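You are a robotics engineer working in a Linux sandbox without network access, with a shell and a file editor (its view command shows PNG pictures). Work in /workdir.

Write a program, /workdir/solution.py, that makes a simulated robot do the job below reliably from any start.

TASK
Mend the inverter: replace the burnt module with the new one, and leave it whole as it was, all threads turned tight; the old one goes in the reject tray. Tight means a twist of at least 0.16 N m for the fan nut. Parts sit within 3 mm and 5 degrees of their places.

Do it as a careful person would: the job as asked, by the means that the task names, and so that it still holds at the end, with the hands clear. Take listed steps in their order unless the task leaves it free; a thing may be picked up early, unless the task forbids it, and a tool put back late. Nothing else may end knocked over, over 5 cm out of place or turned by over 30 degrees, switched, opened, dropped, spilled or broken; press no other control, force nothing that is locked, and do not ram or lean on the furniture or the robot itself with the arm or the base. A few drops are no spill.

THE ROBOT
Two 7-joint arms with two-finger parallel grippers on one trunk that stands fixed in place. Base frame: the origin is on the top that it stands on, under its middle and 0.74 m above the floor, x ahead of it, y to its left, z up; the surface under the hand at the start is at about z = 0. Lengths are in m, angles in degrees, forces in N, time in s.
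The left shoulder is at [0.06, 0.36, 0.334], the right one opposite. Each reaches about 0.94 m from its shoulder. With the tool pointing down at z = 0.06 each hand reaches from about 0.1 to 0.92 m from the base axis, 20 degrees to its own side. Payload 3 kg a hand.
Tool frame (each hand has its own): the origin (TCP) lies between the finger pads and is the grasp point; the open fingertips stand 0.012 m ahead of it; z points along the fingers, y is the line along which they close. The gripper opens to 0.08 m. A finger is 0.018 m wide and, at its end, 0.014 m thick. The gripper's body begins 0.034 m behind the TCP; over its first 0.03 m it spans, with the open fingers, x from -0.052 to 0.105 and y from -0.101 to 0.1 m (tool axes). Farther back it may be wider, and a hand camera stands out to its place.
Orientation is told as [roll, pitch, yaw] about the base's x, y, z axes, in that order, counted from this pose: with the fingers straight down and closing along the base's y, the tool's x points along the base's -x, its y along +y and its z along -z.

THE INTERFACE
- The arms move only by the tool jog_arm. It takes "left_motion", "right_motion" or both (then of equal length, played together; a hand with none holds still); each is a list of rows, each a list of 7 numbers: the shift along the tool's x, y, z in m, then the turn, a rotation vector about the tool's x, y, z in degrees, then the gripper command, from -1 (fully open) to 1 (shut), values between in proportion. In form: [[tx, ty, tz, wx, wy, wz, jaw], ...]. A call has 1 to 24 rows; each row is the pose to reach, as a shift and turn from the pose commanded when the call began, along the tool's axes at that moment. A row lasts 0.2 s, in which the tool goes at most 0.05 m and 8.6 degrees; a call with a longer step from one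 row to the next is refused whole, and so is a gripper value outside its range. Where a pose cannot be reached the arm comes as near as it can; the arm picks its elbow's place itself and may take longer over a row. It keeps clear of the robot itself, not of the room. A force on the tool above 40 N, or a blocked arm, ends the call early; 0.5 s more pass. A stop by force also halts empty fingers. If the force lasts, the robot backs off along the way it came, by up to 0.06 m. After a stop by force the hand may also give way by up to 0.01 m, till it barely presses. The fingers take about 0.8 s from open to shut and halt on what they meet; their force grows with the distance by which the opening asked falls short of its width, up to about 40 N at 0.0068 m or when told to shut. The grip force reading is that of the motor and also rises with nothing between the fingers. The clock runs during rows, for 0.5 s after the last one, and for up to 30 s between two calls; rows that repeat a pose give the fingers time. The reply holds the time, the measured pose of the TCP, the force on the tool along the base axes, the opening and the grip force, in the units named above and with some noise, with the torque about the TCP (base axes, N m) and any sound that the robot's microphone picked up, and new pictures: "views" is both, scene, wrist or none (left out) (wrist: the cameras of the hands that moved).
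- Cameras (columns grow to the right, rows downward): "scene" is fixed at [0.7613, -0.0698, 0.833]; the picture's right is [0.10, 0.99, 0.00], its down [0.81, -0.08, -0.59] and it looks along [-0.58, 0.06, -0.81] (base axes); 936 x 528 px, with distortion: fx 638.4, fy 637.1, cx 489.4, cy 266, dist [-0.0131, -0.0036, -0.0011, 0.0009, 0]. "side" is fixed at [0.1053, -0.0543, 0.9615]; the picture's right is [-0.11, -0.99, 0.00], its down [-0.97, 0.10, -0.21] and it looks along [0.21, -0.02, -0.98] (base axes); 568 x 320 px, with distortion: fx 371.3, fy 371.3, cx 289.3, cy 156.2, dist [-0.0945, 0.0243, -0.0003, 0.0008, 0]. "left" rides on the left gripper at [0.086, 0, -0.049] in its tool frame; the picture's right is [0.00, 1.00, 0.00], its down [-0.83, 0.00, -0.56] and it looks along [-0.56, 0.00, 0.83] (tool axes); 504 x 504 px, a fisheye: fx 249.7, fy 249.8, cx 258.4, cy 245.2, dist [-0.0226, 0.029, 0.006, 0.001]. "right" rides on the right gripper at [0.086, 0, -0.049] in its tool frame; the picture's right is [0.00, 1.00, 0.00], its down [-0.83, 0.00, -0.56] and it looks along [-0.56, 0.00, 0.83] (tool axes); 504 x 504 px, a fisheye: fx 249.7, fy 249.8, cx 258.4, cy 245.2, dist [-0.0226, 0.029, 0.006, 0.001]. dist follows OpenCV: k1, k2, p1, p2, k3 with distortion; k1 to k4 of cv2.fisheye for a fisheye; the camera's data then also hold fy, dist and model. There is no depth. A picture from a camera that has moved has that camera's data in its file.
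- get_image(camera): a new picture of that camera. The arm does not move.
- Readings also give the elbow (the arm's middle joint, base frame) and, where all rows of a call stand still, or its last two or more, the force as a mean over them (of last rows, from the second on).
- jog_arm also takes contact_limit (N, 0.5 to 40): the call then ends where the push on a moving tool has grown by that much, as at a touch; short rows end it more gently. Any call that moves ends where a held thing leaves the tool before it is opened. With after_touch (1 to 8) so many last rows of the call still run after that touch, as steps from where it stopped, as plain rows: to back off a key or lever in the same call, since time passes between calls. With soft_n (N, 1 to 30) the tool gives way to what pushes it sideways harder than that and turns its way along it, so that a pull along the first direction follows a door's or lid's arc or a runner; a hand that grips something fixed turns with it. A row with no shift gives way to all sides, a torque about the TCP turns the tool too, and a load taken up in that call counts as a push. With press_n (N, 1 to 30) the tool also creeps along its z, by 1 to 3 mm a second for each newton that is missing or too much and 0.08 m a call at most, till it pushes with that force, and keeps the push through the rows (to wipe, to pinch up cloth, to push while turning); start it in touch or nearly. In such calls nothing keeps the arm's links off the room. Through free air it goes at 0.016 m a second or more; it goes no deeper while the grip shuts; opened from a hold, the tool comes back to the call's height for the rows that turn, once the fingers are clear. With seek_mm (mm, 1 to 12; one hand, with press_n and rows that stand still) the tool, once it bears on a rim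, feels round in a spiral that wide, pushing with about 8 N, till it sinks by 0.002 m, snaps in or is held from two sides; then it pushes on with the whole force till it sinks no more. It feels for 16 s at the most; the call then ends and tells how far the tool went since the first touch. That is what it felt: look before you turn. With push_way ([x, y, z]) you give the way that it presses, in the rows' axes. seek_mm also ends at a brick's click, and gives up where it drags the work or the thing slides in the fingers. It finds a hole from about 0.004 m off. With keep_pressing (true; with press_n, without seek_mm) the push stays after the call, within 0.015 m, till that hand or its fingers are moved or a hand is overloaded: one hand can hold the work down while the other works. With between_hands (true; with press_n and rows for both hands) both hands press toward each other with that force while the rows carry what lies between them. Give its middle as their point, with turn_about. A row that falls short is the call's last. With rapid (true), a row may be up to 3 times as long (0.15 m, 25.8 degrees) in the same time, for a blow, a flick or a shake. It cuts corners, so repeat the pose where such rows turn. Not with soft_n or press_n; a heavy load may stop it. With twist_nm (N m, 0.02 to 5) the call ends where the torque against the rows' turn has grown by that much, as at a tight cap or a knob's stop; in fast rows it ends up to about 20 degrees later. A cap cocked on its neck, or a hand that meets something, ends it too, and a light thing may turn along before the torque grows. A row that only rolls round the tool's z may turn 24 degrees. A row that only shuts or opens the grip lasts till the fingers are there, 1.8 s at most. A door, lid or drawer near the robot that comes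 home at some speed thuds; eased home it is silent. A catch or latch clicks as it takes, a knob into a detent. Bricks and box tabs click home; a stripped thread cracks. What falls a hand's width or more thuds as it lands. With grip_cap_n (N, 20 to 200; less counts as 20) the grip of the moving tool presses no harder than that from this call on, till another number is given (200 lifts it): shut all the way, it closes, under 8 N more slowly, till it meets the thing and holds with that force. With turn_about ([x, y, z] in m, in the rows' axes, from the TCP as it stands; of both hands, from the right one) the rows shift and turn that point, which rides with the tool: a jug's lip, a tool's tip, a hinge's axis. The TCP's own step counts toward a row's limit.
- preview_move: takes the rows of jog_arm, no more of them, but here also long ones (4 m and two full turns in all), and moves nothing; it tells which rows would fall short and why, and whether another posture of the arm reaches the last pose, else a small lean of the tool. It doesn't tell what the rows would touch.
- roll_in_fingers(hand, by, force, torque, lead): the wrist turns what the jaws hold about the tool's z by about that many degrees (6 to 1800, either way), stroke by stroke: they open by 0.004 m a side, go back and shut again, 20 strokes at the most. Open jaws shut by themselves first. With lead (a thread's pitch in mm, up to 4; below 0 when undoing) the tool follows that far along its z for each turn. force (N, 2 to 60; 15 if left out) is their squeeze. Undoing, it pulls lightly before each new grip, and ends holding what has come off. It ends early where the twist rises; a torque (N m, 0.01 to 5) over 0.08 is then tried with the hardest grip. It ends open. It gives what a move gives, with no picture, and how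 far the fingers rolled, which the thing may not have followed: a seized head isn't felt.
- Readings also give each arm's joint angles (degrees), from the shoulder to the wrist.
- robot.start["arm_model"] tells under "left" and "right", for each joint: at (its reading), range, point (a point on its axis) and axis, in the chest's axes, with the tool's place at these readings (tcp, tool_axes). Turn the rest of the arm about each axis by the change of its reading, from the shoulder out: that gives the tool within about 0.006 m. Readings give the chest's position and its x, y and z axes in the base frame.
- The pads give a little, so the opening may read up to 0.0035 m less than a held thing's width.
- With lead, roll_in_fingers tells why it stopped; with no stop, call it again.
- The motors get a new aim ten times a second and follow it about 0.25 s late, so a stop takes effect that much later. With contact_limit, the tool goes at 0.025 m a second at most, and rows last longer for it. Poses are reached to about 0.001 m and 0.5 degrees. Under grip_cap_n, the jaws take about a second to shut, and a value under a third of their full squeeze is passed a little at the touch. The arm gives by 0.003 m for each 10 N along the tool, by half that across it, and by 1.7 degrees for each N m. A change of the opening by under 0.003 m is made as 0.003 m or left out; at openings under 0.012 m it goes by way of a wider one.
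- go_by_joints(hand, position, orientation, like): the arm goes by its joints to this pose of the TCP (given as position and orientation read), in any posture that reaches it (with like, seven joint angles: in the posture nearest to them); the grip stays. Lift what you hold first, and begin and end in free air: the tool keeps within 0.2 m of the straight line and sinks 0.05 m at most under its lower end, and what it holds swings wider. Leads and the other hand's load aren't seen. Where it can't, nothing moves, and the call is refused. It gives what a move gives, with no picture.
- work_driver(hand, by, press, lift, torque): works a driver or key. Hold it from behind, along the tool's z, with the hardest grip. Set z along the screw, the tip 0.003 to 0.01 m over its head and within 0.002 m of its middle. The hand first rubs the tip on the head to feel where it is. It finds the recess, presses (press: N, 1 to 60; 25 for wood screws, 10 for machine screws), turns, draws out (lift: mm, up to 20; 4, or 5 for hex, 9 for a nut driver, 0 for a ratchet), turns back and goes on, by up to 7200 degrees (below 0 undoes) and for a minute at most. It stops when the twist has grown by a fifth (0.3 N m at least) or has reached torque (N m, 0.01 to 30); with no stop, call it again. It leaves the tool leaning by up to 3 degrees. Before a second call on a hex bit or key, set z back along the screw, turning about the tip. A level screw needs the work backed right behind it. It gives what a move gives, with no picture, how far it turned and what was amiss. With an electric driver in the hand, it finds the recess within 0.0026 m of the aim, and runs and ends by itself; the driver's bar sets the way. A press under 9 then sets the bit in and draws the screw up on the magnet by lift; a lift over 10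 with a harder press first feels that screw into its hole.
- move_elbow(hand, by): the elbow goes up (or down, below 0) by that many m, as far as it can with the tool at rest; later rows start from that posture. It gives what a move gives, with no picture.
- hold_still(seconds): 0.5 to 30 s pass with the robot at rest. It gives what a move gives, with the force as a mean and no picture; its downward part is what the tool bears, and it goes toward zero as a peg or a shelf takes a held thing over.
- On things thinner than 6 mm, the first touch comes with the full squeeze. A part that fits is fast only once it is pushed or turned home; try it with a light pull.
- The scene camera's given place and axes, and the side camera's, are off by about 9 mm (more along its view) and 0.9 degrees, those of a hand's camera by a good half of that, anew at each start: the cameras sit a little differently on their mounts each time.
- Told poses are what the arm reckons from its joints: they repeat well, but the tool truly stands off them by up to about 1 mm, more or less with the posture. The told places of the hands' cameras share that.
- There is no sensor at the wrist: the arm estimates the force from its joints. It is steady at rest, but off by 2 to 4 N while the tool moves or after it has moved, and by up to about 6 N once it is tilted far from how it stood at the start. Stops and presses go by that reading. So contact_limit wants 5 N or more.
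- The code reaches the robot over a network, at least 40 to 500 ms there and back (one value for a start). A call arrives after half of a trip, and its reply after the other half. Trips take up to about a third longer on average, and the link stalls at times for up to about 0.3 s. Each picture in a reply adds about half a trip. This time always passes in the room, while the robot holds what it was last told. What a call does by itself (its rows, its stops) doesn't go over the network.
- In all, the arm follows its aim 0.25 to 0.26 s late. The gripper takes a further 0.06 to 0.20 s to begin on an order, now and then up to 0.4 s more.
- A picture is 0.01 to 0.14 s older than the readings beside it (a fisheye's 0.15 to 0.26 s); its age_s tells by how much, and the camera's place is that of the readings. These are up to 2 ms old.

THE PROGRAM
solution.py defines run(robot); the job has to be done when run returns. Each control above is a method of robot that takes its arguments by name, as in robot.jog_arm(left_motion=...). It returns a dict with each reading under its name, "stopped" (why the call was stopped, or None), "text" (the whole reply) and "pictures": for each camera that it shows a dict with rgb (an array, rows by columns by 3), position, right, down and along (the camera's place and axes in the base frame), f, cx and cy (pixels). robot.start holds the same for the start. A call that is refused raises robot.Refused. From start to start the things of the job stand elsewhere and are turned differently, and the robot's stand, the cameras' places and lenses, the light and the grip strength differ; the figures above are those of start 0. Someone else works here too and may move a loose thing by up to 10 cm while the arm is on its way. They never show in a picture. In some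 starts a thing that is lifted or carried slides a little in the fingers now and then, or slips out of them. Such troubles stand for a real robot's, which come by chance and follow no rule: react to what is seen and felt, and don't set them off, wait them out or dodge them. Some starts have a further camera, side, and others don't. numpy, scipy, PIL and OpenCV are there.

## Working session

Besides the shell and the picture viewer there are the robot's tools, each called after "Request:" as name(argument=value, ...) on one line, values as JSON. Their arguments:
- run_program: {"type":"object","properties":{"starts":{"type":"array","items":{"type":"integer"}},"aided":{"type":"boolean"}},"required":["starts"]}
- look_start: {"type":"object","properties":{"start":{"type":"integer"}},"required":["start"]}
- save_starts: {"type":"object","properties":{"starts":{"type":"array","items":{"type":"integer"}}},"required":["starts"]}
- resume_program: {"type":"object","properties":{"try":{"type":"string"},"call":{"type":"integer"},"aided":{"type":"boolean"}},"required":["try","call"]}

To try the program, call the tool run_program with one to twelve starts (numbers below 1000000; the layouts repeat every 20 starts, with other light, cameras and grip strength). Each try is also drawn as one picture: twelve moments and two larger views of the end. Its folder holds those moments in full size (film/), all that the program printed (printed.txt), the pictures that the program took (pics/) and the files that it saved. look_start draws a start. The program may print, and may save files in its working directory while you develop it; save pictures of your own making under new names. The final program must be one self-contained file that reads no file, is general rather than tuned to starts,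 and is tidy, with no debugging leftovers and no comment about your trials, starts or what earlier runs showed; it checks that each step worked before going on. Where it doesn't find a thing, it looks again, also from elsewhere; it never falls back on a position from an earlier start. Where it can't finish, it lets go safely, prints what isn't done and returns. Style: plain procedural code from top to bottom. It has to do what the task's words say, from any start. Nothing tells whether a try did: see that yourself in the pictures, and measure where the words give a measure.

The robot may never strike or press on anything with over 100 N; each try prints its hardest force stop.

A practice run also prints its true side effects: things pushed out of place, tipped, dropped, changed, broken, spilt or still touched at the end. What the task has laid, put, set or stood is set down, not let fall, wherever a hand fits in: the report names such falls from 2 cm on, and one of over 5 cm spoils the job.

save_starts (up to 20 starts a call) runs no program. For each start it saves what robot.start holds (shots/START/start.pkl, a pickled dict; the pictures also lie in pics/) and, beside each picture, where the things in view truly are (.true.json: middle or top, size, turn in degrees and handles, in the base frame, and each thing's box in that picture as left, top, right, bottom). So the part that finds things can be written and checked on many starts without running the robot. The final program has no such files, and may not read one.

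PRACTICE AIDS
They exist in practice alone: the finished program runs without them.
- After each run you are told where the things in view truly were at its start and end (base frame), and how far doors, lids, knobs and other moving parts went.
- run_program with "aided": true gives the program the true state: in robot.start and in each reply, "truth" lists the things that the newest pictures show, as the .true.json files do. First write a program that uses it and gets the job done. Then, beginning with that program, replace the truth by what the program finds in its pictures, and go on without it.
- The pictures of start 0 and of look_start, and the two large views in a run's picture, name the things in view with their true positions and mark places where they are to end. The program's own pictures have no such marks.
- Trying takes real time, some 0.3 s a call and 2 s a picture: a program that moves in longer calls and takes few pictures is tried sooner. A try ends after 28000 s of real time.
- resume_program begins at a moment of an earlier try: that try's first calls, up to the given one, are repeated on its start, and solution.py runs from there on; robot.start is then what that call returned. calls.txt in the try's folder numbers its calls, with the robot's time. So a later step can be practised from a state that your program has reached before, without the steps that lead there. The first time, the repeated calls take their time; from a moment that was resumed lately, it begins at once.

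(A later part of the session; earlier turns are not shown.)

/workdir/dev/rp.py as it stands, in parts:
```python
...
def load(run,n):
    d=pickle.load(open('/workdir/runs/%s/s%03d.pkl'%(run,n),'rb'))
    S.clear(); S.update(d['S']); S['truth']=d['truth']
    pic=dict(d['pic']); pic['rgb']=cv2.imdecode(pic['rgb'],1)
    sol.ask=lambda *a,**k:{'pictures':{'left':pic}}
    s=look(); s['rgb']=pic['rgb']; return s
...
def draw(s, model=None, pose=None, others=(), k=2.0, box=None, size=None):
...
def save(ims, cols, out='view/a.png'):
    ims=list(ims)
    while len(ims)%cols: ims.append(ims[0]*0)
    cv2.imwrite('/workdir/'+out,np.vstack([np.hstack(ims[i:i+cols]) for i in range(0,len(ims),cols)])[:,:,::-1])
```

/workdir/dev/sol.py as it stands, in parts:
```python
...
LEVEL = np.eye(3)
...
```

```bash
cd /workdir && sed -n 680,1000p dev/sol.py; cat dev/wrap.py; cat dev/rp.py
```

```text
def free_spot(name):
    """Reserve a pose on the mat, near the chassis, where the hand can leave a part and take it again."""
    model = MODELS[name]
    corners = np.vstack([b[:3] + b[3:] * [i, j, 0] for b in model['blocks'] for i in (-1, 0, 1) for j in (-1, 0, 1)])
    reserved = [box for other, spot in S['spots'].items() if other != name for box in placed(MODELS[other]['blocks'], spot)]
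    everything, loose = obstacles(name) + reserved, boxes_except(name, 'chassis', *S['fitted']) + reserved + S['blocked']
    grasp = inverse(S['grip']) if name == S['held'] else grasp_on(model)
    points = [np.array([0.01 * i, 0.01 * j - 0.5, MAT + model['rest']]) for i, j in np.argwhere(S['mat'][::2, ::2])]
    spots = [(point, yaw) for point in points if 0.32 < np.linalg.norm(point[:2] - SHOULDER) < 0.76 for yaw in (0, 45, -45, 90, -90)]
    spots.sort(key=lambda spot: np.linalg.norm(spot[0] - where('chassis')[0]) + 0.0005 * abs(spot[1]))
    poses = [(point, turned(Z, yaw)) for point, yaw in spots]
    kept = [(S['spots'][name], 0.7)] if name in S['spots'] else []
    for pose, room in kept + [(pose, room) for room in (1, 0.4) for pose in poses]:
        body, goal = placed(model['blocks'], pose), compose(pose, grasp)
        cells = np.clip(np.round(((pose[0] + corners @ pose[1].T)[:, :2] + [0, 0.5]) / 0.005).astype(int), 0, 199)
        if (S['mat'][cells[:, 0], cells[:, 1]].all() and gap(body, loose) > 0.03 * room and gap(body, boxes_except(name)) > 0.018 * room
                and gap(placed(hand_blocks(opening_for(model, grasp)), goal), everything) > 0.008 * room and reachable(goal)):
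            S['spots'][name] = pose
            return pose
    raise Trouble(f'there is no free spot for the {name}')


def lay_aside():
    """Take the held thing to a free spot, see that nothing has come there meanwhile, and set it down."""
    name = S['held']
    rise()
    spot = free_spot(name)
    for _ in range(4):
        travel(compose(spot, inverse(S['grip'])))
        shot = look()
        see_in_hand(shot)
        for other in sorted(set(S['at']) - S['fitted'] - {name, 'chassis'}):
            if np.linalg.norm(where(other)[0] - spot[0]) < 0.2:
                see(other, shot, 0.14)
        planned, spot = spot, free_spot(name)
        if apart(planned, spot) < 0.02:
            break
    set_down(spot)


def withdraw():
    """After a mishap: lay aside what is still held, or else open the fingers and go up."""
    if S['held'] and width() > 0.01:
        glide(above(hand()), 20)
        lay_aside()
    else:
        let_go()


def put_down_here():
    """As the last resort: lower what is held until it bears on something, and let go."""
    if S['held']:
        move(raised(hand(), MAT - hand()[0][2]), 0.003, contact_limit=6)
    let_go()


# The steps of the repair

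def holds_on():
    """Try the gripped nut with a light pull."""
    height = hand()[0][2]
    nudge(-0.003)
    lifted = hand()[0][2] - height
    nudge(0.003)
    return lifted < 0.0016


def turn_nut(degrees):
    nudge(PITCH * degrees / 720, degrees)


def take_new_grip(name, degrees):
    """Open, go back over the last stroke and close again, following the thread."""
    set_fingers(opening_for(NUT, None))
    nudge(PITCH * degrees / 720, -degrees)
    close_on(name, NUT['width'])


def unscrew(name):
    reach_for(name, middle_yaw(where(name)[0]) - STROKE / 2)
    for stroke in range(12):
        turn_nut(-STROKE)
        if stroke >= 5 and not holds_on():
            return lift(name, grasp_on(NUT))
        take_new_grip(name, -STROKE)
    raise Trouble(f'the {name} does not come off')


def take_off(name):
    if name not in S['fitted']:
        find(name)
        if where(name)[0][2] < MAT + MODELS[name]['rest'] + 0.005:
            return
    (unscrew if name in NUTS and name in S['fitted'] else pick_up)(name)
    lay_aside()


def place_in_tray(name):
    """A pose in the tray, level if it can be, that leaves room for the fingers and that the arm can reach."""
    tray, options = levelled(where('reject tray'), MAT + 0.004 + MODULE['rest']), []
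    for x, y, yaw, lean in product((0, 0.025, -0.025), (0, 0.01, -0.01), range(-180, 180, 30), (0, 20, -20)):
        pose = compose(tray, (np.array([x, y, 0.0004 * abs(lean)]), turned(Z, yaw) @ turned(X, lean)))
        goal = compose(pose, inverse(S['grip']))
        room = gap(placed(hand_blocks(width() + 0.014), goal) + placed([CASE], pose), obstacles(name))
        if room > 0.001:
            options.append((0.1 * np.hypot(x, y) + 0.001 * abs(lean) + 0.00001 * abs(wrist_turn(goal)) - min(room, 0.006), pose, goal))
    for _, pose, goal in sorted(options, key=lambda option: option[0]):
        if reachable(goal):
            return pose
    raise Trouble('the reject tray is out of reach')


def in_tray(name):
    return np.all(np.abs(compose(inverse(where('reject tray')), where(name))[0]) < [0.05, 0.04, 0.012])


def reject(name):
    if name not in S['fitted']:
        find(name)
        if in_tray(name):
            return
    pick_up(name)
    for _ in range(4):
        pose = place_in_tray(name)
        travel(compose(pose, inverse(S['grip'])))
        shot = look()
        see_in_hand(shot)
        if find('reject tray', shot) < 0.005:
            return set_down(pose)
    raise Trouble('the reject tray does not stay in its place')


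def held_true(name):
    """Whether the part sits in the fingers well enough to be fitted; a nut has to turn about its own axis."""
    if name in NUTS and (np.hypot(*S['grip'][0][:2]) > 0.0013 or tilt_of(S['grip'][1] @ DOWN) > 1):
        return False
    return apart(S['grip'], inverse(grasp_on(MODELS[name]))) < 0.01


def line_up(name, height, offset, yaw):
    """Hold the part this high over its seat, seeing both it and the chassis."""
    def target():
        point, R = seat(name)
        return point + R @ np.r_[offset, height], R if yaw is None else turned(Z, yaw + 90)

    for _ in range(5):
        goal = compose(target(), inverse(S['grip']))
        if apart(raised(hand(), goal[0][2] - hand()[0][2]), goal) > 0.008:
            travel(goal)
        else:
            glide(goal)
            settle(goal)
        shot = look()
        if not see_in_hand(shot) or not held_true(name):
            raise Trouble(f'the {name} has shifted in the fingers')
        find('chassis', shot)
        if apart(where(name), target()) < 0.0015:
            return settle(compose(target(), inverse(S['grip'])))
    raise Trouble(f'the {name} could not be lined up')


OFFSETS = [0.0012 * np.array(offset) for offset in ((0, 0), (0, 0), (0, 1), (0, -1), (1, 0), (-1, 0))]


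def lower_into_seat(name, height):
    for offset in OFFSETS:
        line_up(name, height, offset, None)
        goal, left = raised(hand(), seat(name)[0][2] - where(name)[0][2] - 0.003), 1.0
        while left > 0.0045:
            before, left = left, feel_down(goal)
            if before - left < 0.001:
                break
        if left < 0.0062:
            return
        glide(raised(goal, height + 0.003), 20, 0.003)
    raise Trouble(f'the {name} does not go into its seat')


def press_home():
    """Push the module into its socket, a little harder each time, until it snaps in."""
    for steps in range(1, 11):
        nudge(0.001)
        if 'snap' in S['reading']['text']:
            break
    nudge(0.001 * (1 - steps))


def fit_part(name):
    pick_up(name)
    if not held_true(name):
        lay_aside()
        pick_up(name)
    lower_into_seat(name, {'new module': 0.014, 'heat sink': 0.044, 'fan bracket': 0.014}[name])
    if name == 'new module':
        press_home()
    let_go()
    check_seated(name)
    S['fitted'].add(name)


def check_seated(name):
    shot = look()
    find('chassis', shot)
    find(name, shot)
    if np.linalg.norm(where(name)[0] - seat(name)[0]) > 0.0025 or angle_of(where(name)[1] @ seat(name)[1].T) > 4:
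        raise Trouble(f'the {name} does not sit right')


def start_nut(name):
    """Set the nut on its stud and turn it until the thread holds it."""
    pick_up(name)
    for offset in OFFSETS:
        line_up(name, 0.011, offset, middle_yaw(seat(name)[0]) + STROKE / 2)
        feel_down(raised(hand(), -0.009))
        nudge(0.001)
        turn_nut(STROKE)
        if holds_on():
            S['fitted'].add(name)
            S['strokes'][name] = 1
            return let_go()
        glide(raised(hand(), 0.008), 20)
    raise Trouble(f'the {name} does not catch the thread')


def run_down(name):
    """Screw the nut on until it is close to the bracket."""
    if name not in S['fitted']:
        start_nut(name)
    reach_for(name, middle_yaw(where(name)[0]) + STROKE / 2)
    for stroke in range(7 - S['strokes'][name]):
        if stroke:
            take_new_grip(name, STROKE)
        turn_nut(STROKE)
        S['strokes'][name] += 1
    if not holds_on():
        lift(name, grasp_on(NUT))
        raise Trouble(f'the {name} has come off again')
    let_go()


def stalls(name):
    """Turn the nut on a little; tell whether it stands still while the fingers ride over its corners twice."""
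    reach_for(name, -30)
    narrowest, corners, riding = width(), 0, False
    for _ in range(9):
        before = width()
        turn_nut(15)
        if riding and width() < before - 0.0003:
            narrowest, riding = width(), False
        narrowest = min(narrowest, width())
        if not riding and width() > narrowest + 0.0006:
            corners, riding = corners + 1, True
        if corners == 2:
            break
    let_go()
    return corners == 2


def tighten(names):
    """Tighten the nuts in turn, so that the heat sink stays level, until neither turns any further."""
    for _ in range(10):
        if all([stalls(name) for name in names]):
            return
    raise Trouble('the nuts do not come tight')


def inspect(names):
    travel((np.r_[where('chassis')[0][:2], CARRY], turned(Z, -90) @ DOWN))
    for name in names:
        check_seated(name)
    rise(0.25)


def attempt(step, *arguments):
    """Do a step, withdrawing and beginning it anew after a mishap; tell whether it got done."""
    for _ in range(5):
        try:
            step(*arguments)
            return True
        except Trouble as trouble:
            print('Mishap:', trouble)
        for remedy in (withdraw, withdraw, put_down_here):
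            try:
                remedy()
                break
            except Trouble as trouble:
                print('Mishap while withdrawing:', trouble)
    return False


def run(robot):
    S.update(robot=robot, reading=robot.start, opening=0.08, mount=np.zeros(6), at={}, held=None, grip=None, spots={}, blocked=[], far=1.0, strokes={},
             fitted={'burnt module', 'heat sink', 'fan bracket', *NUTS})
    steps = [('find the parts', survey)]
    steps += [(f'take off the {name}', take_off, name) for name in (*NUTS, 'fan bracket', 'heat sink')]
    steps += [('put the burnt module in the reject tray', reject, 'burnt module')]
    steps += [(f'fit the {name}', fit_part, name) for name in ('new module', 'heat sink', 'fan bracket')]
    steps += [(f'screw on the {name}', run_down, name) for name in NUTS]
    steps += [('tighten the nuts', tighten, NUTS), ('check the inverter', inspect, ('fan bracket', *NUTS))]
    for number, (_, *step) in enumerate(steps):
        if not attempt(*step):
            print('Not done:', '; '.join(text for text, *_ in steps[number:]))
            return
    print('The inverter is mended.')


# ---- dev wrapper ----
import pickle, time, sys, traceback
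_f = open('log.txt', 'a', buffering=1)
_N = [0, 0]
def _w(*a): print(*a, file=_f)
def _r(x, n=4): return np.round(np.array(x, float), n).tolist()
def _p(pose): return '%s y%.1f t%.1f' % (_r(pose[0] * 1000, 1), yaw_of(pose[1]), tilt_of(pose[1]))
_ask = ask
def ask(control, **a):
    r = _ask(control, **a)
    _N[0] += 1
    if control == 'get_image':
        _N[1] += 1
        S['truth'] = r.get('truth', [])
        pic = {k: v for k, v in r['pictures']['left'].items()}
        pic['rgb'] = cv2.imencode('.png', pic['rgb'])[1]
        with open('s%03d.pkl' % _N[1], 'wb') as f:
            pickle.dump({'pic': pic, 'truth': S['truth'], 'S': {k: ({a: b for a, b in v.items() if a != 'pictures'} if k == 'reading' else v) for k, v in S.items() if k != 'robot'}}, f)
        _w('  shot', _N[1])
    elif control == 'preview_move':
        _w('  preview', [l[:200] for l in r['text'].split('\n')][:2])
    else:
        extra = [l[:220] for l in r['text'].split('\n') if not l.startswith(('left', 'right', 'chest', 'time_s'))]
        _w('%d t%.0f %s n%d %s %s F%s T%s w%.1f %s %s %s' % (_N[0], r['time_s'], control[:3], len(a.get('left_motion', [])), _r(np.array(r['left_position']) * 1000, 1), r['left_orientation'], r['left_force'], r['left_ft_torque'][2], r['left_gripper_width'] * 1000, r['left_gripper_force'], str(np.round(r['left_joint angles']).astype(int).tolist()).replace(' ', ''), extra or ''))
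    return r
_TN = {'chassis': 'inverter chassis', 'heat sink': 'finned heat sink', 'left nut': 'fan nut', 'right nut': 'fan nut'}
def _err(name):
    pose = where(name)
    c = [t for t in S.get('truth', []) if t['name'] == _TN.get(name, name) and 'centre' in t]
    if not c or pose is None: return ''
    p = pose[0] + (pose[1] @ [0.018, 0, 0.047] if name == 'chassis' else 0)
    t = min(c, key=lambda t: np.linalg.norm(t['centre'] - p))
    return 'err %s yaw %s tilt %s' % (_r((p - t['centre']) * 1000, 1), t['yaw'] + 90, t.get('tilt'))
_Q = []
_fit = fit
def fit(*a, **k):
    r = _fit(*a, **k); _Q.append(round(float(r[1]), 2)); return r
_see = see
def see(name, shot, radius):
    _Q.clear(); t0 = time.process_time(); ok = _see(name, shot, radius)
    _w('  see', name, radius, ok, sorted(_Q)[::-1][:4], _p(where(name)) if ok else '', _err(name), '%.1fs' % (time.process_time() - t0))
    return ok
_sih = see_in_hand
def see_in_hand(shot):
    _Q.clear(); ok = _sih(shot)
    d = compose(grasp_on(MODELS[S['held']]), S['grip'])
    _w('  inhand', S['held'], ok, sorted(_Q)[::-1][:4], 'slide', _r(d[0] * 1000, 1), _r(Rot.from_matrix(d[1]).as_rotvec(degrees=True), 1), _p(where(S['held'])), _err(S['held']))
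    return ok
def _traced(fn):
    def g(*a, **k):
        _w('>>', fn.__name__, [x for x in a if isinstance(x, (str, int, float, tuple)) and not (isinstance(x, tuple) and not isinstance(x[0], str))])
        try:
            r = fn(*a, **k)
        except Trouble as t:
            _w('!!', fn.__name__, t); raise
        if r is not None: _w('<<', fn.__name__, _p(r) if isinstance(r, tuple) else r)
        return r
    return g
for _n in 'survey calibrate take_off reject fit_part run_down start_nut stalls inspect withdraw free_spot choose_grasp line_up press_home set_down holds_on place_in_tray check_seated lay_aside put_down_here'.split():
    if _n in globals(): globals()[_n] = _traced(globals()[_n])
_run = run
def run(robot):
    try:
        _run(robot)
    except Exception:
        _w(traceback.format_exc()); raise
    _w('mount', _r(S['mount'][:3] * 1000, 2), _r(np.degrees(S['mount'][3:]), 2))
    print('time', S['reading']['time_s'])
import sys,time,pickle,glob; sys.path.insert(0,'/workdir/dev')
import sol
from sol import *
_fit=sol.fit; Q=[]
def _f(*a,**k):
    r=_fit(*a,**k); Q.append(round(float(r[1]),2)); return r
sol.fit=_f
sol.reachable=lambda g: abs(wrist_turn(g))<152
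def load(run,n):
    d=pickle.load(open('/workdir/runs/%s/s%03d.pkl'%(run,n),'rb'))
    S.clear(); S.update(d['S']); S['truth']=d['truth']
    pic=dict(d['pic']); pic['rgb']=cv2.imdecode(pic['rgb'],1)
    sol.ask=lambda *a,**k:{'pictures':{'left':pic}}
    s=look(); s['rgb']=pic['rgb']; return s
def truth(name): return [t for t in S['truth'] if t['name']==name]
def draw(s, model=None, pose=None, others=(), k=2.0, box=None, size=None):
    im=s['rgb']
    if size:
        c=project(s,pose[0][None])[0]; x0,y0=np.clip(c-size/2,0,504-size).astype(int); box=(x0,y0,x0+size,y0+size)
    box=box or (0,0,504,504)
    im=cv2.resize(im[box[1]:box[3],box[0]:box[2]],None,fx=k,fy=k,interpolation=cv2.INTER_CUBIC)
    if model:
        P,_,off=match(s,model['edges'],pose,placed(model['blocks'],pose)+list(others),2)
        for p,o in zip(project(s,P),off): cv2.circle(im,tuple(np.round((p-box[:2]+.5)*k-.5).astype(int).tolist()),1,(0,255,0) if abs(o)<.9 else (255,0,0),-1)
    return im
def save(ims, cols, out='view/a.png'):
    ims=list(ims)
    while len(ims)%cols: ims.append(ims[0]*0)
    cv2.imwrite('/workdir/'+out,np.vstack([np.hstack(ims[i:i+cols]) for i in range(0,len(ims),cols)])[:,:,::-1])
```

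```bash
cd /workdir; cat dev/h_drop1.py; cat dev/lg.sh; cat dev/t10.py; ls runs; df -h /workdir | tail -1
```

```text
def _shots(name, p):
    for k, yaw in enumerate((0, 110, -110)):
        S['opening'] = 0.08
        try:
            rise(); move((np.r_[p[:2], 0.17], turned(Z, middle_yaw(p) + yaw) @ DOWN))
        except Trouble as t: _w('!!', t)
        look(); _w('DATA', name, _N[1], _r(p), [(t['centre'], t['yaw'], t.get('tilt')) for t in S['truth'] if t['name'] == _TN.get(name, name)])
def _drop(name, shift, lean=0):
    p, R = hand()
    goal = p + shift, R @ turned(Y, lean)
    move(goal)
    S['opening'] = min(.08, width() + 0.02); nudge()
    S['at'][name], S['held'] = where(name), None
    _shots(name, goal[0])
def run(robot):
    S.update(robot=robot, reading=robot.start, opening=0.08, mount=np.zeros(6), at={}, held=None, grip=None, spots={}, blocked=[], far=1.0, strokes={},
             fitted={'burnt module', 'heat sink', 'fan bracket', *NUTS})
    rng = np.random.default_rng(int(abs(robot.start['left_position'][0] * 1e4 + robot.start['right_position'][1] * 1e5)))
    survey()
    c = where('chassis')[0]
    try:
        pick_up('new module')
        p = c + [rng.uniform(-.06, .08), rng.uniform(-.22, -.1), 0.16]
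        move((p, turned(Z, middle_yaw(p) + rng.uniform(-60, 60)) @ turned(Y, rng.uniform(45, 100)) @ DOWN))
        _drop('new module', np.zeros(3))
    except Trouble as t: _w('!!', t); S['held'] = None
    for name in NUTS:
        try:
            rise(); unscrew(name)
            if name == 'left nut': _drop(name, np.r_[rng.normal(0, .001, 2), -rng.uniform(0, .035)])
            else: _drop(name, np.r_[rng.uniform(-.06, .06), rng.uniform(-.05, .03), 0])
        except Trouble as t: _w('!!', t); S['held'] = None
    try:
        pick_up('fan bracket')
        _drop('fan bracket', np.r_[rng.uniform(-.06, .06, 2) * rng.choice([.05, 1]), 0])
    except Trouble as t: _w('!!', t)
#!/bin/bash
# usage: lg.sh run [from] [to]  -- condensed log
grep -v "jog n1[23] \|  preview \['every\|  shot\|holds_on" /workdir/runs/$1/log.txt | sed -n "${2:-1},${3:-9999}p" | sed "s/\[[-0-9,]*\] *$//; s/'stopped: the push on the tool grew[^']*'/TOUCH/" | cut -c1-${W:-200}
from t9 import *
import json,glob
ims=[]
for st in range(20):
    T={}
    for f in glob.glob(f'/workdir/shots/{st}/pics/*.true.json'):
        j=json.load(open(f)); j=j if isinstance(j,list) else j.get('things',j)
        for t in j:
            if 'centre' in t: T.setdefault(t['name'],t)
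    reset(); S['reading']=pickle.load(open(f'/workdir/shots/{st}/start.pkl','rb'))
    c=np.r_[T['fan bracket']['centre'][:2],0]; S['at']['chassis']=c,LEVEL
    S['at'].update({p:seat(p) for p in S['fitted']}); S['at']['reject tray']=c+[-.017,-.315,.023],LEVEL
    t=T['new module']; R=turned(Y,-t['tilt'])@turned(Z,t['yaw']+90); S['at']['new module']=np.array(t['centre']),R
    x,y=np.meshgrid(.005*np.arange(200),.005*np.arange(200)-.5,indexing='ij'); u,v=x-c[0],y-c[1]
    m=(u>-.125)&(u<.171)&(abs(v)<.388)&~((abs(u+.047)<.042)&(abs(v+.175)<.047))&~((abs(u+.017)<.07)&(abs(v+.32)<.063))&~((abs(u-.018)<.085)&(abs(v)<.105))
    S['mat']=m; S['far']=c[0]+.203; out=[]
    for name in ('heat sink','fan bracket',*NUTS):
        try: p=free_spot(name); out.append('%s %d'%((p[0]-c)[:2].round(2),yaw_of(p[1]).round()))
        except Trouble as e: out.append('NONE')
    for n,p in S['spots'].items(): S['at'][n]=p; S['fitted'].discard(n)
    S['fitted'].discard('burnt module'); S['at'].pop('burnt module')
    g=[round(gap(placed(hand_blocks(opening_for(MODULE,grasp_on(MODULE,k))),compose(where('new module'),grasp_on(MODULE,k))),obstacles('new module'))*1e3) for k in (-90,90,0,180)]
    w=[round(wrist_turn(compose(where('new module'),grasp_on(MODULE,k)))) for k in (-90,90,0,180)]
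    try: p=free_spot('new module'); out.append('%s %d'%((p[0]-c)[:2].round(2),yaw_of(p[1]).round()))
    except Trouble as e: out.append('NONE')
    try: gr=choose_grasp('new module'); r=(round(yaw_of(gr[1]@DOWN)),round(tilt_of(gr[1]@DOWN)),round(1e3*gap(placed(hand_blocks(opening_for(MODULE,gr)),compose(where('new module'),gr)),obstacles('new module'))))
    except Trouble: r=None
    print(st,c[:2],g,w,r,'NONE' in out)
002_start0
003_start0
004_start0
004_start17
005_start0
006_start0
007_start0
008_start0
009_start1
009_start10
009_start12
009_start14
009_start16
009_start17
009_start2
009_start5
010_start0
011_start1
011_start10
011_start12
011_start14
011_start2
011_start5
012_start1
013_start1
014_start1
015_start1
016_start1
017_start1
018_start1
019_start1
020_start1
021_start0
021_start1
021_start10
021_start16
021_start17
021_start2
022_start17
023_start0
023_start1
023_start10
023_start11
023_start16
023_start17
023_start2
023_start9
024_start12
024_start13
024_start14
024_start15
024_start18
024_start19
024_start3
024_start4
024_start5
024_start6
024_start7
024_start8
/dev/vda        252G  2.9G   79G   4% /
```

View /workdir/start0/pics/000_scene.png

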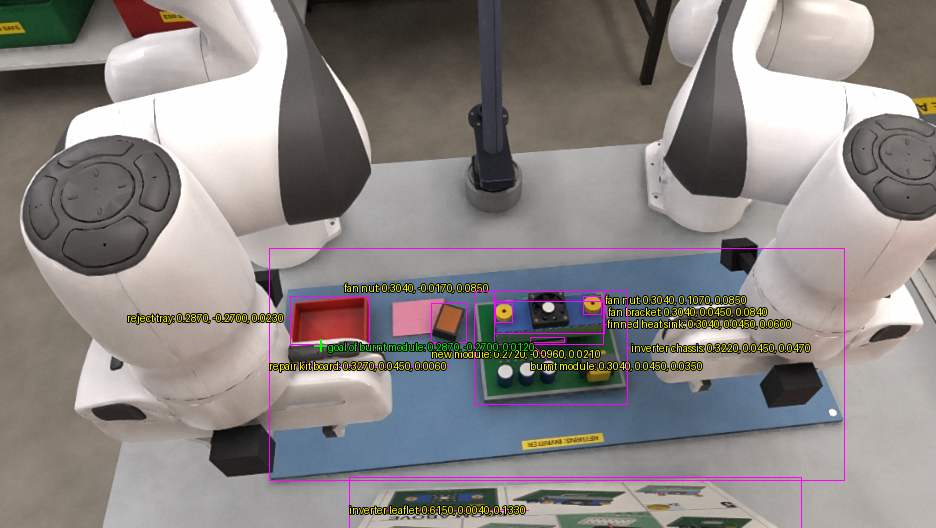

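```bash
cd /workdir && grep -H DATA runs/024_*/log.txt | awk 'NR%3==1' | sed 's/runs.024_//; s/.log.txt:DATA//' | cut -c1-220
```

```text
start13 new module 8 [0.409, -0.1452, 0.161] [([0.395, -0.109, 0.018], 112.0, 0)]
start13 left nut 13 [0.355, 0.1065, 0.1144] [([0.354, 0.107, 0.09], 165.0, 0), ([0.354, -0.017, 0.085], -90.0, 0)]
start13 right nut 18 [0.3064, -0.0444, 0.181] [([0.353, 0.106, 0.09], 165.0, 0), ([0.307, -0.044, 0.029], -70.0, 0)]
start13 fan bracket 23 [0.3468, 0.0183, 0.1402] [([0.347, 0.019, 0.091], -90.0, 5)]
start14 left nut 10 [0.3035, 0.0581, 0.1379] [([0.325, 0.128, 0.015], 90.0, 0), ([0.304, -0.067, 0.085], -90.0, 0)]
start14 right nut 15 [0.3388, -0.0799, 0.1797] [([0.325, 0.128, 0.015], 90.0, 0), ([0.294, -0.154, 0.019], -142.0, 90)]
start14 fan bracket 20 [0.3051, -0.0032, 0.1402] [([0.344, -0.009, 0.069], -87.0, 53)]
start3 new module 8 [0.319, -0.1053, 0.1612] [([0.287, -0.075, 0.026], 150.0, 18)]
start3 left nut 13 [0.3053, 0.1072, 0.1391] [([0.21, 0.077, 0.015], -69.0, 180), ([0.304, -0.017, 0.085], -90.0, 0)]
start3 right nut 18 [0.2593, -0.0241, 0.1809] [([0.21, 0.077, 0.015], -69.0, 180), ([0.26, -0.024, 0.029], -10.0, 0)]
start3 fan bracket 23 [0.302, 0.0201, 0.1406] [([0.301, 0.022, 0.091], -91.0, 5)]
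start6 fan bracket 12 [0.3026, 0.0625, 0.1398] [([0.3, 0.062, 0.084], -90.0, 0)]
start7 new module 8 [0.3068, -0.171, 0.1608] [([0.268, -0.164, 0.022], -166.0, 8)]
start7 left nut 13 [0.3547, 0.0577, 0.1716] [([0.354, 0.057, 0.09], -6.0, 0), ([0.354, -0.067, 0.085], -90.0, 0)]
start7 right nut 18 [0.404, -0.1098, 0.1808] [([0.354, 0.057, 0.09], -6.0, 0), ([0.409, -0.242, 0.015], -36.0, 0)]
```

```bash
cd /workdir/dev && cat > t11.py <<'E'
from rp import *
ims=[]
for run,n,p in (('024_start3',13,(0.21,0.077,0.015)),('024_start14',15,(0.294,-0.154,0.019)),('024_start3',18,(.26,-.024,.029)),('024_start14',20,(.344,-.009,.069))):
    for k in range(3):
        s=load(run,n+k); big=n==20
        ims.append(draw(s,None,(np.array(p),LEVEL),k=1.0 if big else 3.75,size=300 if big else 80))
save([ims[i+3*j] for i in range(3) for j in range(4)],4)
E
python t11.py
```

```text
(no output)
```

View /workdir/view/a.png

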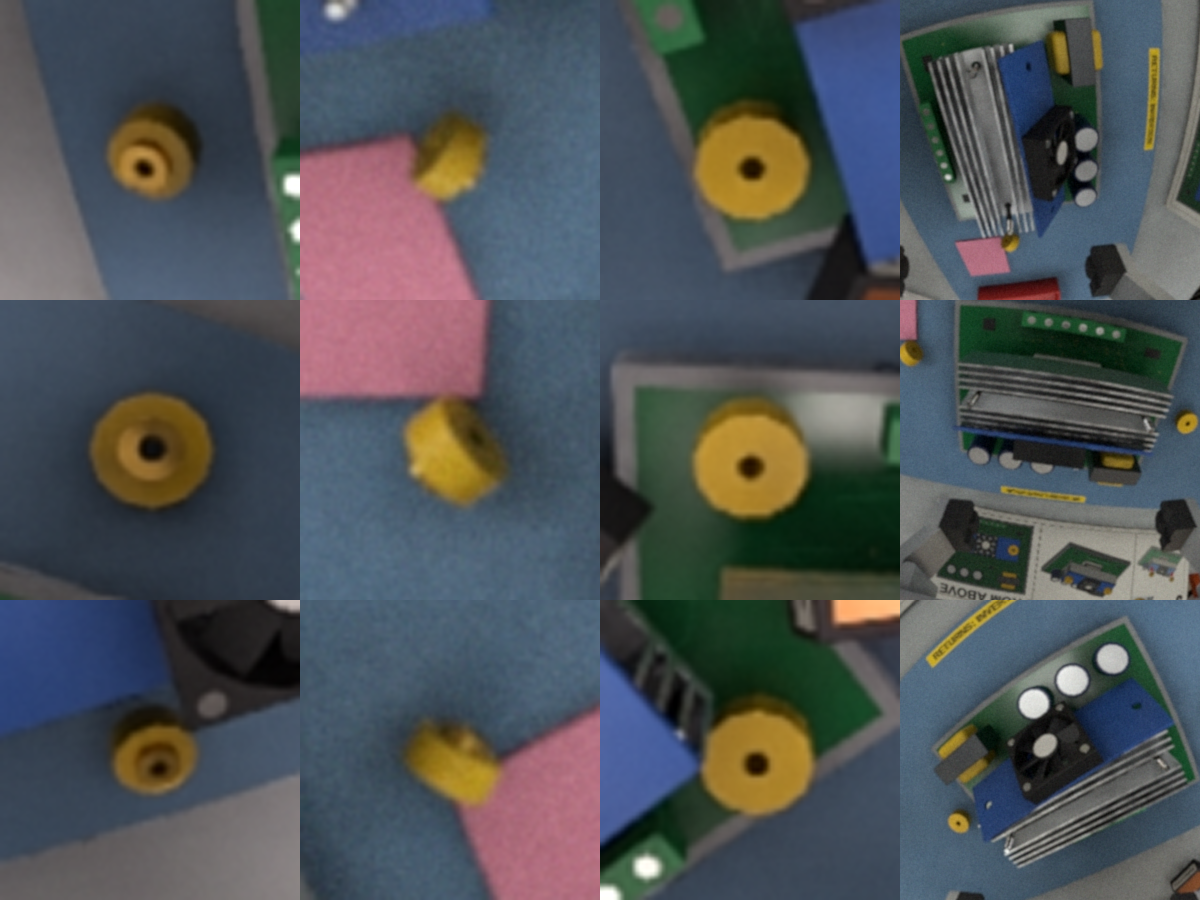

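```bash
cd /workdir && n=$(grep -n "no room" runs/023_start0/log.txt | head -1 | cut -d: -f1); sed -n "$((n-32)),$((n+6))p" runs/023_start0/log.txt | cut -c1-330; python - <<'E'
import pickle
s=pickle.load(open('/workdir/shots/0/start.pkl','rb'))
print([j['range'] for j in s['arm_model']['left']['joints']] if 'joints' in s['arm_model']['left'] else s['arm_model']['left'])
E
```

```text
460 t784 jog n1 [302.7, 107.7, 95.2] [0.1, 0.1, 128.4] F[1.2, -0.7, -0.8] T0.12 w34.7 0.1 [27,0,19,165,1,15,-186] 
461 t788 jog n12 [303.7, 108.0, 95.5] [-0.2, -0.1, 48.9] F[0.0, 0.2, 0.5] T-0.01 w34.7 0.1 [24,0,22,165,0,15,95] 
462 t789 jog n1 [303.6, 108.3, 95.3] [-0.2, 0.2, 48.9] F[-0.1, 3.6, 1.5] T0.07 w22.7 31.6 [24,0,22,165,1,15,94] 
463 t792 jog n12 [302.8, 108.0, 94.8] [0.1, 0.1, 128.4] F[-1.1, -0.9, 0.9] T-0.1 w21.8 27.6 [26,0,20,165,1,15,-186] 
464 t794 jog n1 [302.8, 108.0, 94.7] [0.1, 0.1, 128.2] F[1.8, -1.1, -0.4] T-0.08 w34.7 0.0 [26,0,20,165,1,15,-186] 
465 t797 jog n12 [303.8, 108.3, 94.8] [-0.4, 0.3, 49.0] F[1.6, 0.5, 0.4] T-0.02 w34.7 0.1 [24,0,22,165,1,15,94] 
466 t798 jog n1 [303.6, 108.2, 94.8] [-0.2, 0.3, 48.8] F[0.7, -0.3, 0.3] T0.0 w22.7 31.2 [24,0,22,165,2,15,93] 
467 t802 jog n12 [303.3, 107.5, 94.1] [0.1, 0.2, 128.6] F[-5.0, -2.1, 2.0] T0.1 w21.8 28.0 [24,0,22,165,0,15,-186] 
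468 t803 jog n1 [303.3, 107.5, 94.1] [0.1, 0.2, 128.3] F[-0.5, -0.9, -0.3] T0.2 w34.7 0.1 [24,0,22,165,0,15,-186] 
469 t806 jog n12 [303.6, 108.2, 94.8] [-0.4, 0.0, 49.3] F[-0.3, -0.7, 0.6] T-0.07 w34.7 0.0 [24,0,22,165,0,15,95] 
470 t808 jog n1 [303.2, 108.4, 94.4] [-0.3, 0.1, 48.9] F[0.1, 0.8, 1.2] T-0.05 w22.6 31.8 [24,0,22,165,1,15,94] 
471 t811 jog n12 [303.1, 107.7, 94.1] [0.0, 0.1, 128.6] F[-2.1, -2.6, 1.5] T0.09 w22.1 28.9 [24,0,22,165,0,15,-185] 
472 t812 jog n1 [304.3, 107.6, 94.1] [0.1, 0.2, 128.9] F[0.0, -0.3, -1.0] T-0.06 w35.0 0.1 [24,0,22,165,0,15,-186] 
473 t815 jog n12 [304.4, 107.4, 94.0] [-0.2, -0.1, 49.6] F[-0.2, -2.3, 0.7] T-0.11 w35.0 0.0 [24,0,22,165,0,15,96] 
474 t817 jog n1 [303.2, 107.9, 93.7] [-0.1, 0.0, 49.0] F[-2.4, 1.3, 2.5] T-0.12 w23.0 31.4 [24,0,22,165,0,15,95] 
475 t820 jog n12 [303.2, 107.8, 93.0] [0.0, 0.2, 128.6] F[-6.7, 0.6, 2.6] T0.09 w23.0 31.5 [23,0,23,165,0,15,-185] 
476 t821 jog n1 [304.3, 107.5, 93.3] [0.0, 0.3, 128.9] F[1.6, -0.6, 1.6] T-0.06 w33.9 0.0 [22,0,23,165,0,14,-185] 
477 t824 jog n12 [304.0, 107.8, 92.8] [-0.1, -0.1, 49.3] F[-0.1, -0.3, 0.8] T-0.02 w33.9 0.1 [24,0,22,165,-1,15,96] 
478 t826 jog n1 [303.4, 108.0, 92.5] [-0.1, 0.1, 48.8] F[-2.2, 0.5, 2.0] T-0.02 w23.4 31.5 [24,0,22,165,0,15,95] 
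479 t829 jog n12 [302.7, 108.2, 91.9] [0.0, 0.3, 128.5] F[-4.0, -1.3, 0.9] T0.02 w23.2 31.2 [21,0,25,165,0,14,-185] 
>> holds_on []
480 t830 jog n1 [303.1, 108.4, 92.1] [0.0, 0.3, 128.7] F[1.1, -2.3, -10.3] T-0.04 w23.2 30.9 [21,0,24,165,-1,14,-185] 
481 t831 jog n1 [303.2, 108.4, 91.9] [0.0, 0.2, 128.8] F[-3.1, 2.0, 0.4] T-0.05 w23.2 31.3 [21,0,24,165,-1,14,-185] 
<< holds_on True
482 t833 jog n1 [303.2, 108.4, 91.9] [0.0, 0.2, 128.9] F[1.1, -0.3, 0.1] T0.02 w37.1 0.0 [21,0,24,165,-1,14,-185] 
483 t835 jog n4 [303.6, 107.3, 113.0] [0.0, 0.2, 128.8] F[0.7, 0.9, -0.4] T-0.17 w37.1 0.0 [23,-5,25,165,6,19,-189] 
484 t836 jog n3 [303.6, 107.5, 139.5] [0.0, 0.3, 128.9] F[-0.1, 0.0, 0.3] T0.06 w37.1 0.1 [25,-11,24,165,10,25,-192] 
>> run_down ['right nut']
>> start_nut ['right nut']
>> choose_grasp ['right nut']
  preview ['left hand would fall short: row 10, 11, 12, 13 (row 10: joint 7 at its end (1 is at the shoulder); short by 0.003 m and 73.0 degrees; another posture of the arm reaches the last pose)']
  preview ['left hand would fall short: row 10, 11, 12, 13, 14, 15 (row 10: joint 7 at its end (1 is at the shoulder); short by 0.003 m and 81.0 degrees; another posture of the arm reaches the last pose)']
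!! choose_grasp there is no room to take the right nut
!! start_nut there is no room to take the right nut
!! run_down there is no room to take the right nut
>> withdraw []
487 t838 jog n1 [303.7, 107.5, 139.4] [0.0, 0.2, 128.9] F[0.0, 0.0, 0.3] T0.06 w51.2 0.0 [25,-11,24,165,10,25,-192] 
>> run_down ['right nut']
>> start_nut ['right nut']
{'at': [15.49, -6.93, 4.94, 132.1, 0.68, 54.83, 20.04], 'range': [[-164.0, 164.0], [-99.0, 99.0], [-164.0, 164.0], [6.0, 174.0], [-164.0, 164.0], [-33.0, 179.0], [-209.0, 119.0]], 'point': [[0.06, 0.36, 0.0], [0.06, 0.36, 0.0], [0.0233, 0.3702, 0.3137], [0.1, 0.3415, 0.3236], [0.4392, 0.2171, 0.1698], [0.4392, 0.2171, 0.1698], [0.5219, 0.1871, 0.0627]], 'axis': [[0.0, 0.0, -1.0], [0.2671, 0.9637, 0.0], [0.1163, -0.0322, -0.9927], [0.3486, 0.9372, 0.0104], [-0.768, 0.2792, 0.5763], [0.3422, 0.9396, 0.0008], [0.0001, -0.0008, 1.0]], 'slides': [False, False, False, False, False, False, False], 'tcp': [0.5219, 0.1871, -0.0373], 'tool_axes': [[-1.0, -0.0005, 0.0001], [-0.0005, 1.0, 0.0008], [-0.0001, 0.0008, -1.0]]}
```

```bash
cd /workdir && for r in 2 10; do sed -n '/>> inspect/,$p' runs/023_start$r/log.txt | grep "see" | cut -c1-200; done; grep -h "preview" runs/023_*/log.txt | grep -v every | sed 's/[0-9.]\+/N/g' | cut -c1-260 | sort | uniq -c | sort -rn | head -12
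```

```text
  see chassis 0.016 True [0.86, 0.86, 0.86] [253.7, 48.5, -0.1] y-1.3 t0.2 err [-0.3, -0.1, -0.1] yaw -1.0 tilt 0 0.4s
  see chassis 0.016 True [0.86, 0.86, 0.85] [253.7, 48.5, -0.1] y-1.3 t0.2 err [-0.3, -0.1, -0.1] yaw -1.0 tilt 0 0.3s
  see fan bracket 0.008 True [0.86, 0.85, 0.36] [254.0, 47.6, 83.6] y-1.5 t0.5 err [0.0, -0.4, -0.4] yaw -1.0 tilt 0 0.1s
  see chassis 0.016 True [0.84, 0.84, 0.84] [253.7, 48.5, -0.0] y-1.3 t0.1 err [-0.2, 0.0, -0.0] yaw -1.0 tilt 0 0.3s
  see chassis 0.016 True [0.84, 0.84, 0.84] [253.7, 48.5, -0.0] y-1.3 t0.1 err [-0.2, 0.0, -0.1] yaw -1.0 tilt 0 0.3s
  see left nut 0.008 True [0.9, 0.9, 0.18] [255.2, 110.3, 85.0] y-1.0 t0.3 err [0.2, 0.3, -0.0] yaw -64.0 tilt 0 0.0s
  see chassis 0.016 True [0.86, 0.85, 0.85] [253.7, 48.5, -0.0] y-1.3 t0.1 err [-0.3, 0.0, -0.0] yaw -1.0 tilt 0 0.3s
  see chassis 0.016 True [0.86, 0.85, 0.85] [253.7, 48.5, -0.0] y-1.2 t0.1 err [-0.3, 0.0, -0.0] yaw -1.0 tilt 0 0.3s
  see right nut 0.008 True [1.0, 1.0, 1.0] [252.5, -14.6, 84.1] y-1.0 t0.1 err [-0.5, -0.6, -0.9] yaw 25.0 tilt 0 0.0s
  see chassis 0.016 True [0.9, 0.9, 0.9] [254.9, 45.3, 0.2] y-0.0 t0.1 err [0.9, 0.3, 0.2] yaw 0.0 tilt 0 0.3s
  see chassis 0.016 True [0.9, 0.9, 0.9] [254.9, 45.3, 0.2] y-0.0 t0.1 err [0.9, 0.3, 0.2] yaw 0.0 tilt 0 0.2s
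  see fan bracket 0.008 True [0.84, 0.84, 0.42] [255.2, 45.7, 83.7] y0.2 t0.4 err [1.2, -0.3, -0.3] yaw 0.0 tilt 0 0.1s
  see chassis 0.016 True [0.91, 0.91, 0.91] [254.9, 45.3, 0.2] y-0.0 t0.1 err [0.9, 0.4, 0.2] yaw 0.0 tilt 0 0.3s
  see chassis 0.016 True [0.91, 0.91, 0.91] [254.9, 45.3, 0.2] y-0.0 t0.1 err [0.9, 0.3, 0.2] yaw 0.0 tilt 0 0.2s
  see left nut 0.008 True [0.88, 0.88, 0.88] [254.9, 107.6, 85.0] y0.0 t0.4 err [0.9, 0.6, -0.0] yaw -65.0 tilt 0 0.0s
  see chassis 0.016 True [0.91, 0.91, 0.91] [254.9, 45.3, 0.2] y-0.0 t0.1 err [0.9, 0.4, 0.2] yaw 0.0 tilt 0 0.3s
  see chassis 0.016 True [0.91, 0.91, 0.91] [254.9, 45.3, 0.2] y-0.0 t0.1 err [0.9, 0.4, 0.2] yaw 0.0 tilt 0 0.3s
  see right nut 0.008 True [0.98, 0.98, 0.98] [255.0, -17.2, 84.7] y-0.0 t0.1 err [2.0, -0.2, -0.3] yaw -8.0 tilt 0 0.0s
    150   preview ['left hand would fall short: row N, N, N (row N: joint N at its end (N is at the shoulder); short by N m and N degrees; another posture of the arm reaches the last pose)']
      7   preview ['left hand would fall short: row N, N (row N: the arm would meet the other arm; short by N m and N degrees; no clear posture reaches the last pose from here; it does with the tool turned by [-N']
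      6   preview ['left hand would fall short: row N, N, N, N (row N: joint N at its end (N is at the shoulder); short by N m and N degrees; another posture of the arm reaches the last pose)']
      6   preview ['left hand would fall short: row N, N (row N: the arm would meet the other arm; short by N m and N degrees; no clear posture reaches the last pose from here)']
      5   preview ['left hand would fall short: row N, N, N, N, N, N (row N: joint N at its end (N is at the shoulder); short by N m and N degrees; another posture of the arm reaches the last pose)']
      4   preview ['left hand would fall short: row N, N (row N: the arm would meet the other arm; short by N m and N degrees; another posture of the arm reaches the last pose)']
      2   preview ['left hand would fall short: row N, N, N (row N: the arm would meet the other arm; short by N m and N degrees; no clear posture reaches the last pose from here)']
      1   preview ['left hand would fall short: row N, N, N (row N: the arm would meet the other arm; short by N m and N degrees; no clear posture reaches the last pose from here; it does with the tool turned by [-']
      1   preview ['left hand would fall short: row N, N (row N: the arm would meet the other arm; short by N m and N degrees; no clear posture reaches the last pose from here; it does with the tool turned by [-N,']
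      1   preview ["left hand would fall short: row N, N, N (row N: the arm would meet the robot's body; short by N m and N degrees; another posture of the arm reaches the last pose)"]
      1   preview ["left hand would fall short: row N, N (row N: the arm would meet the robot's body; short by N m and N degrees; another posture of the arm reaches the last pose)"]
```

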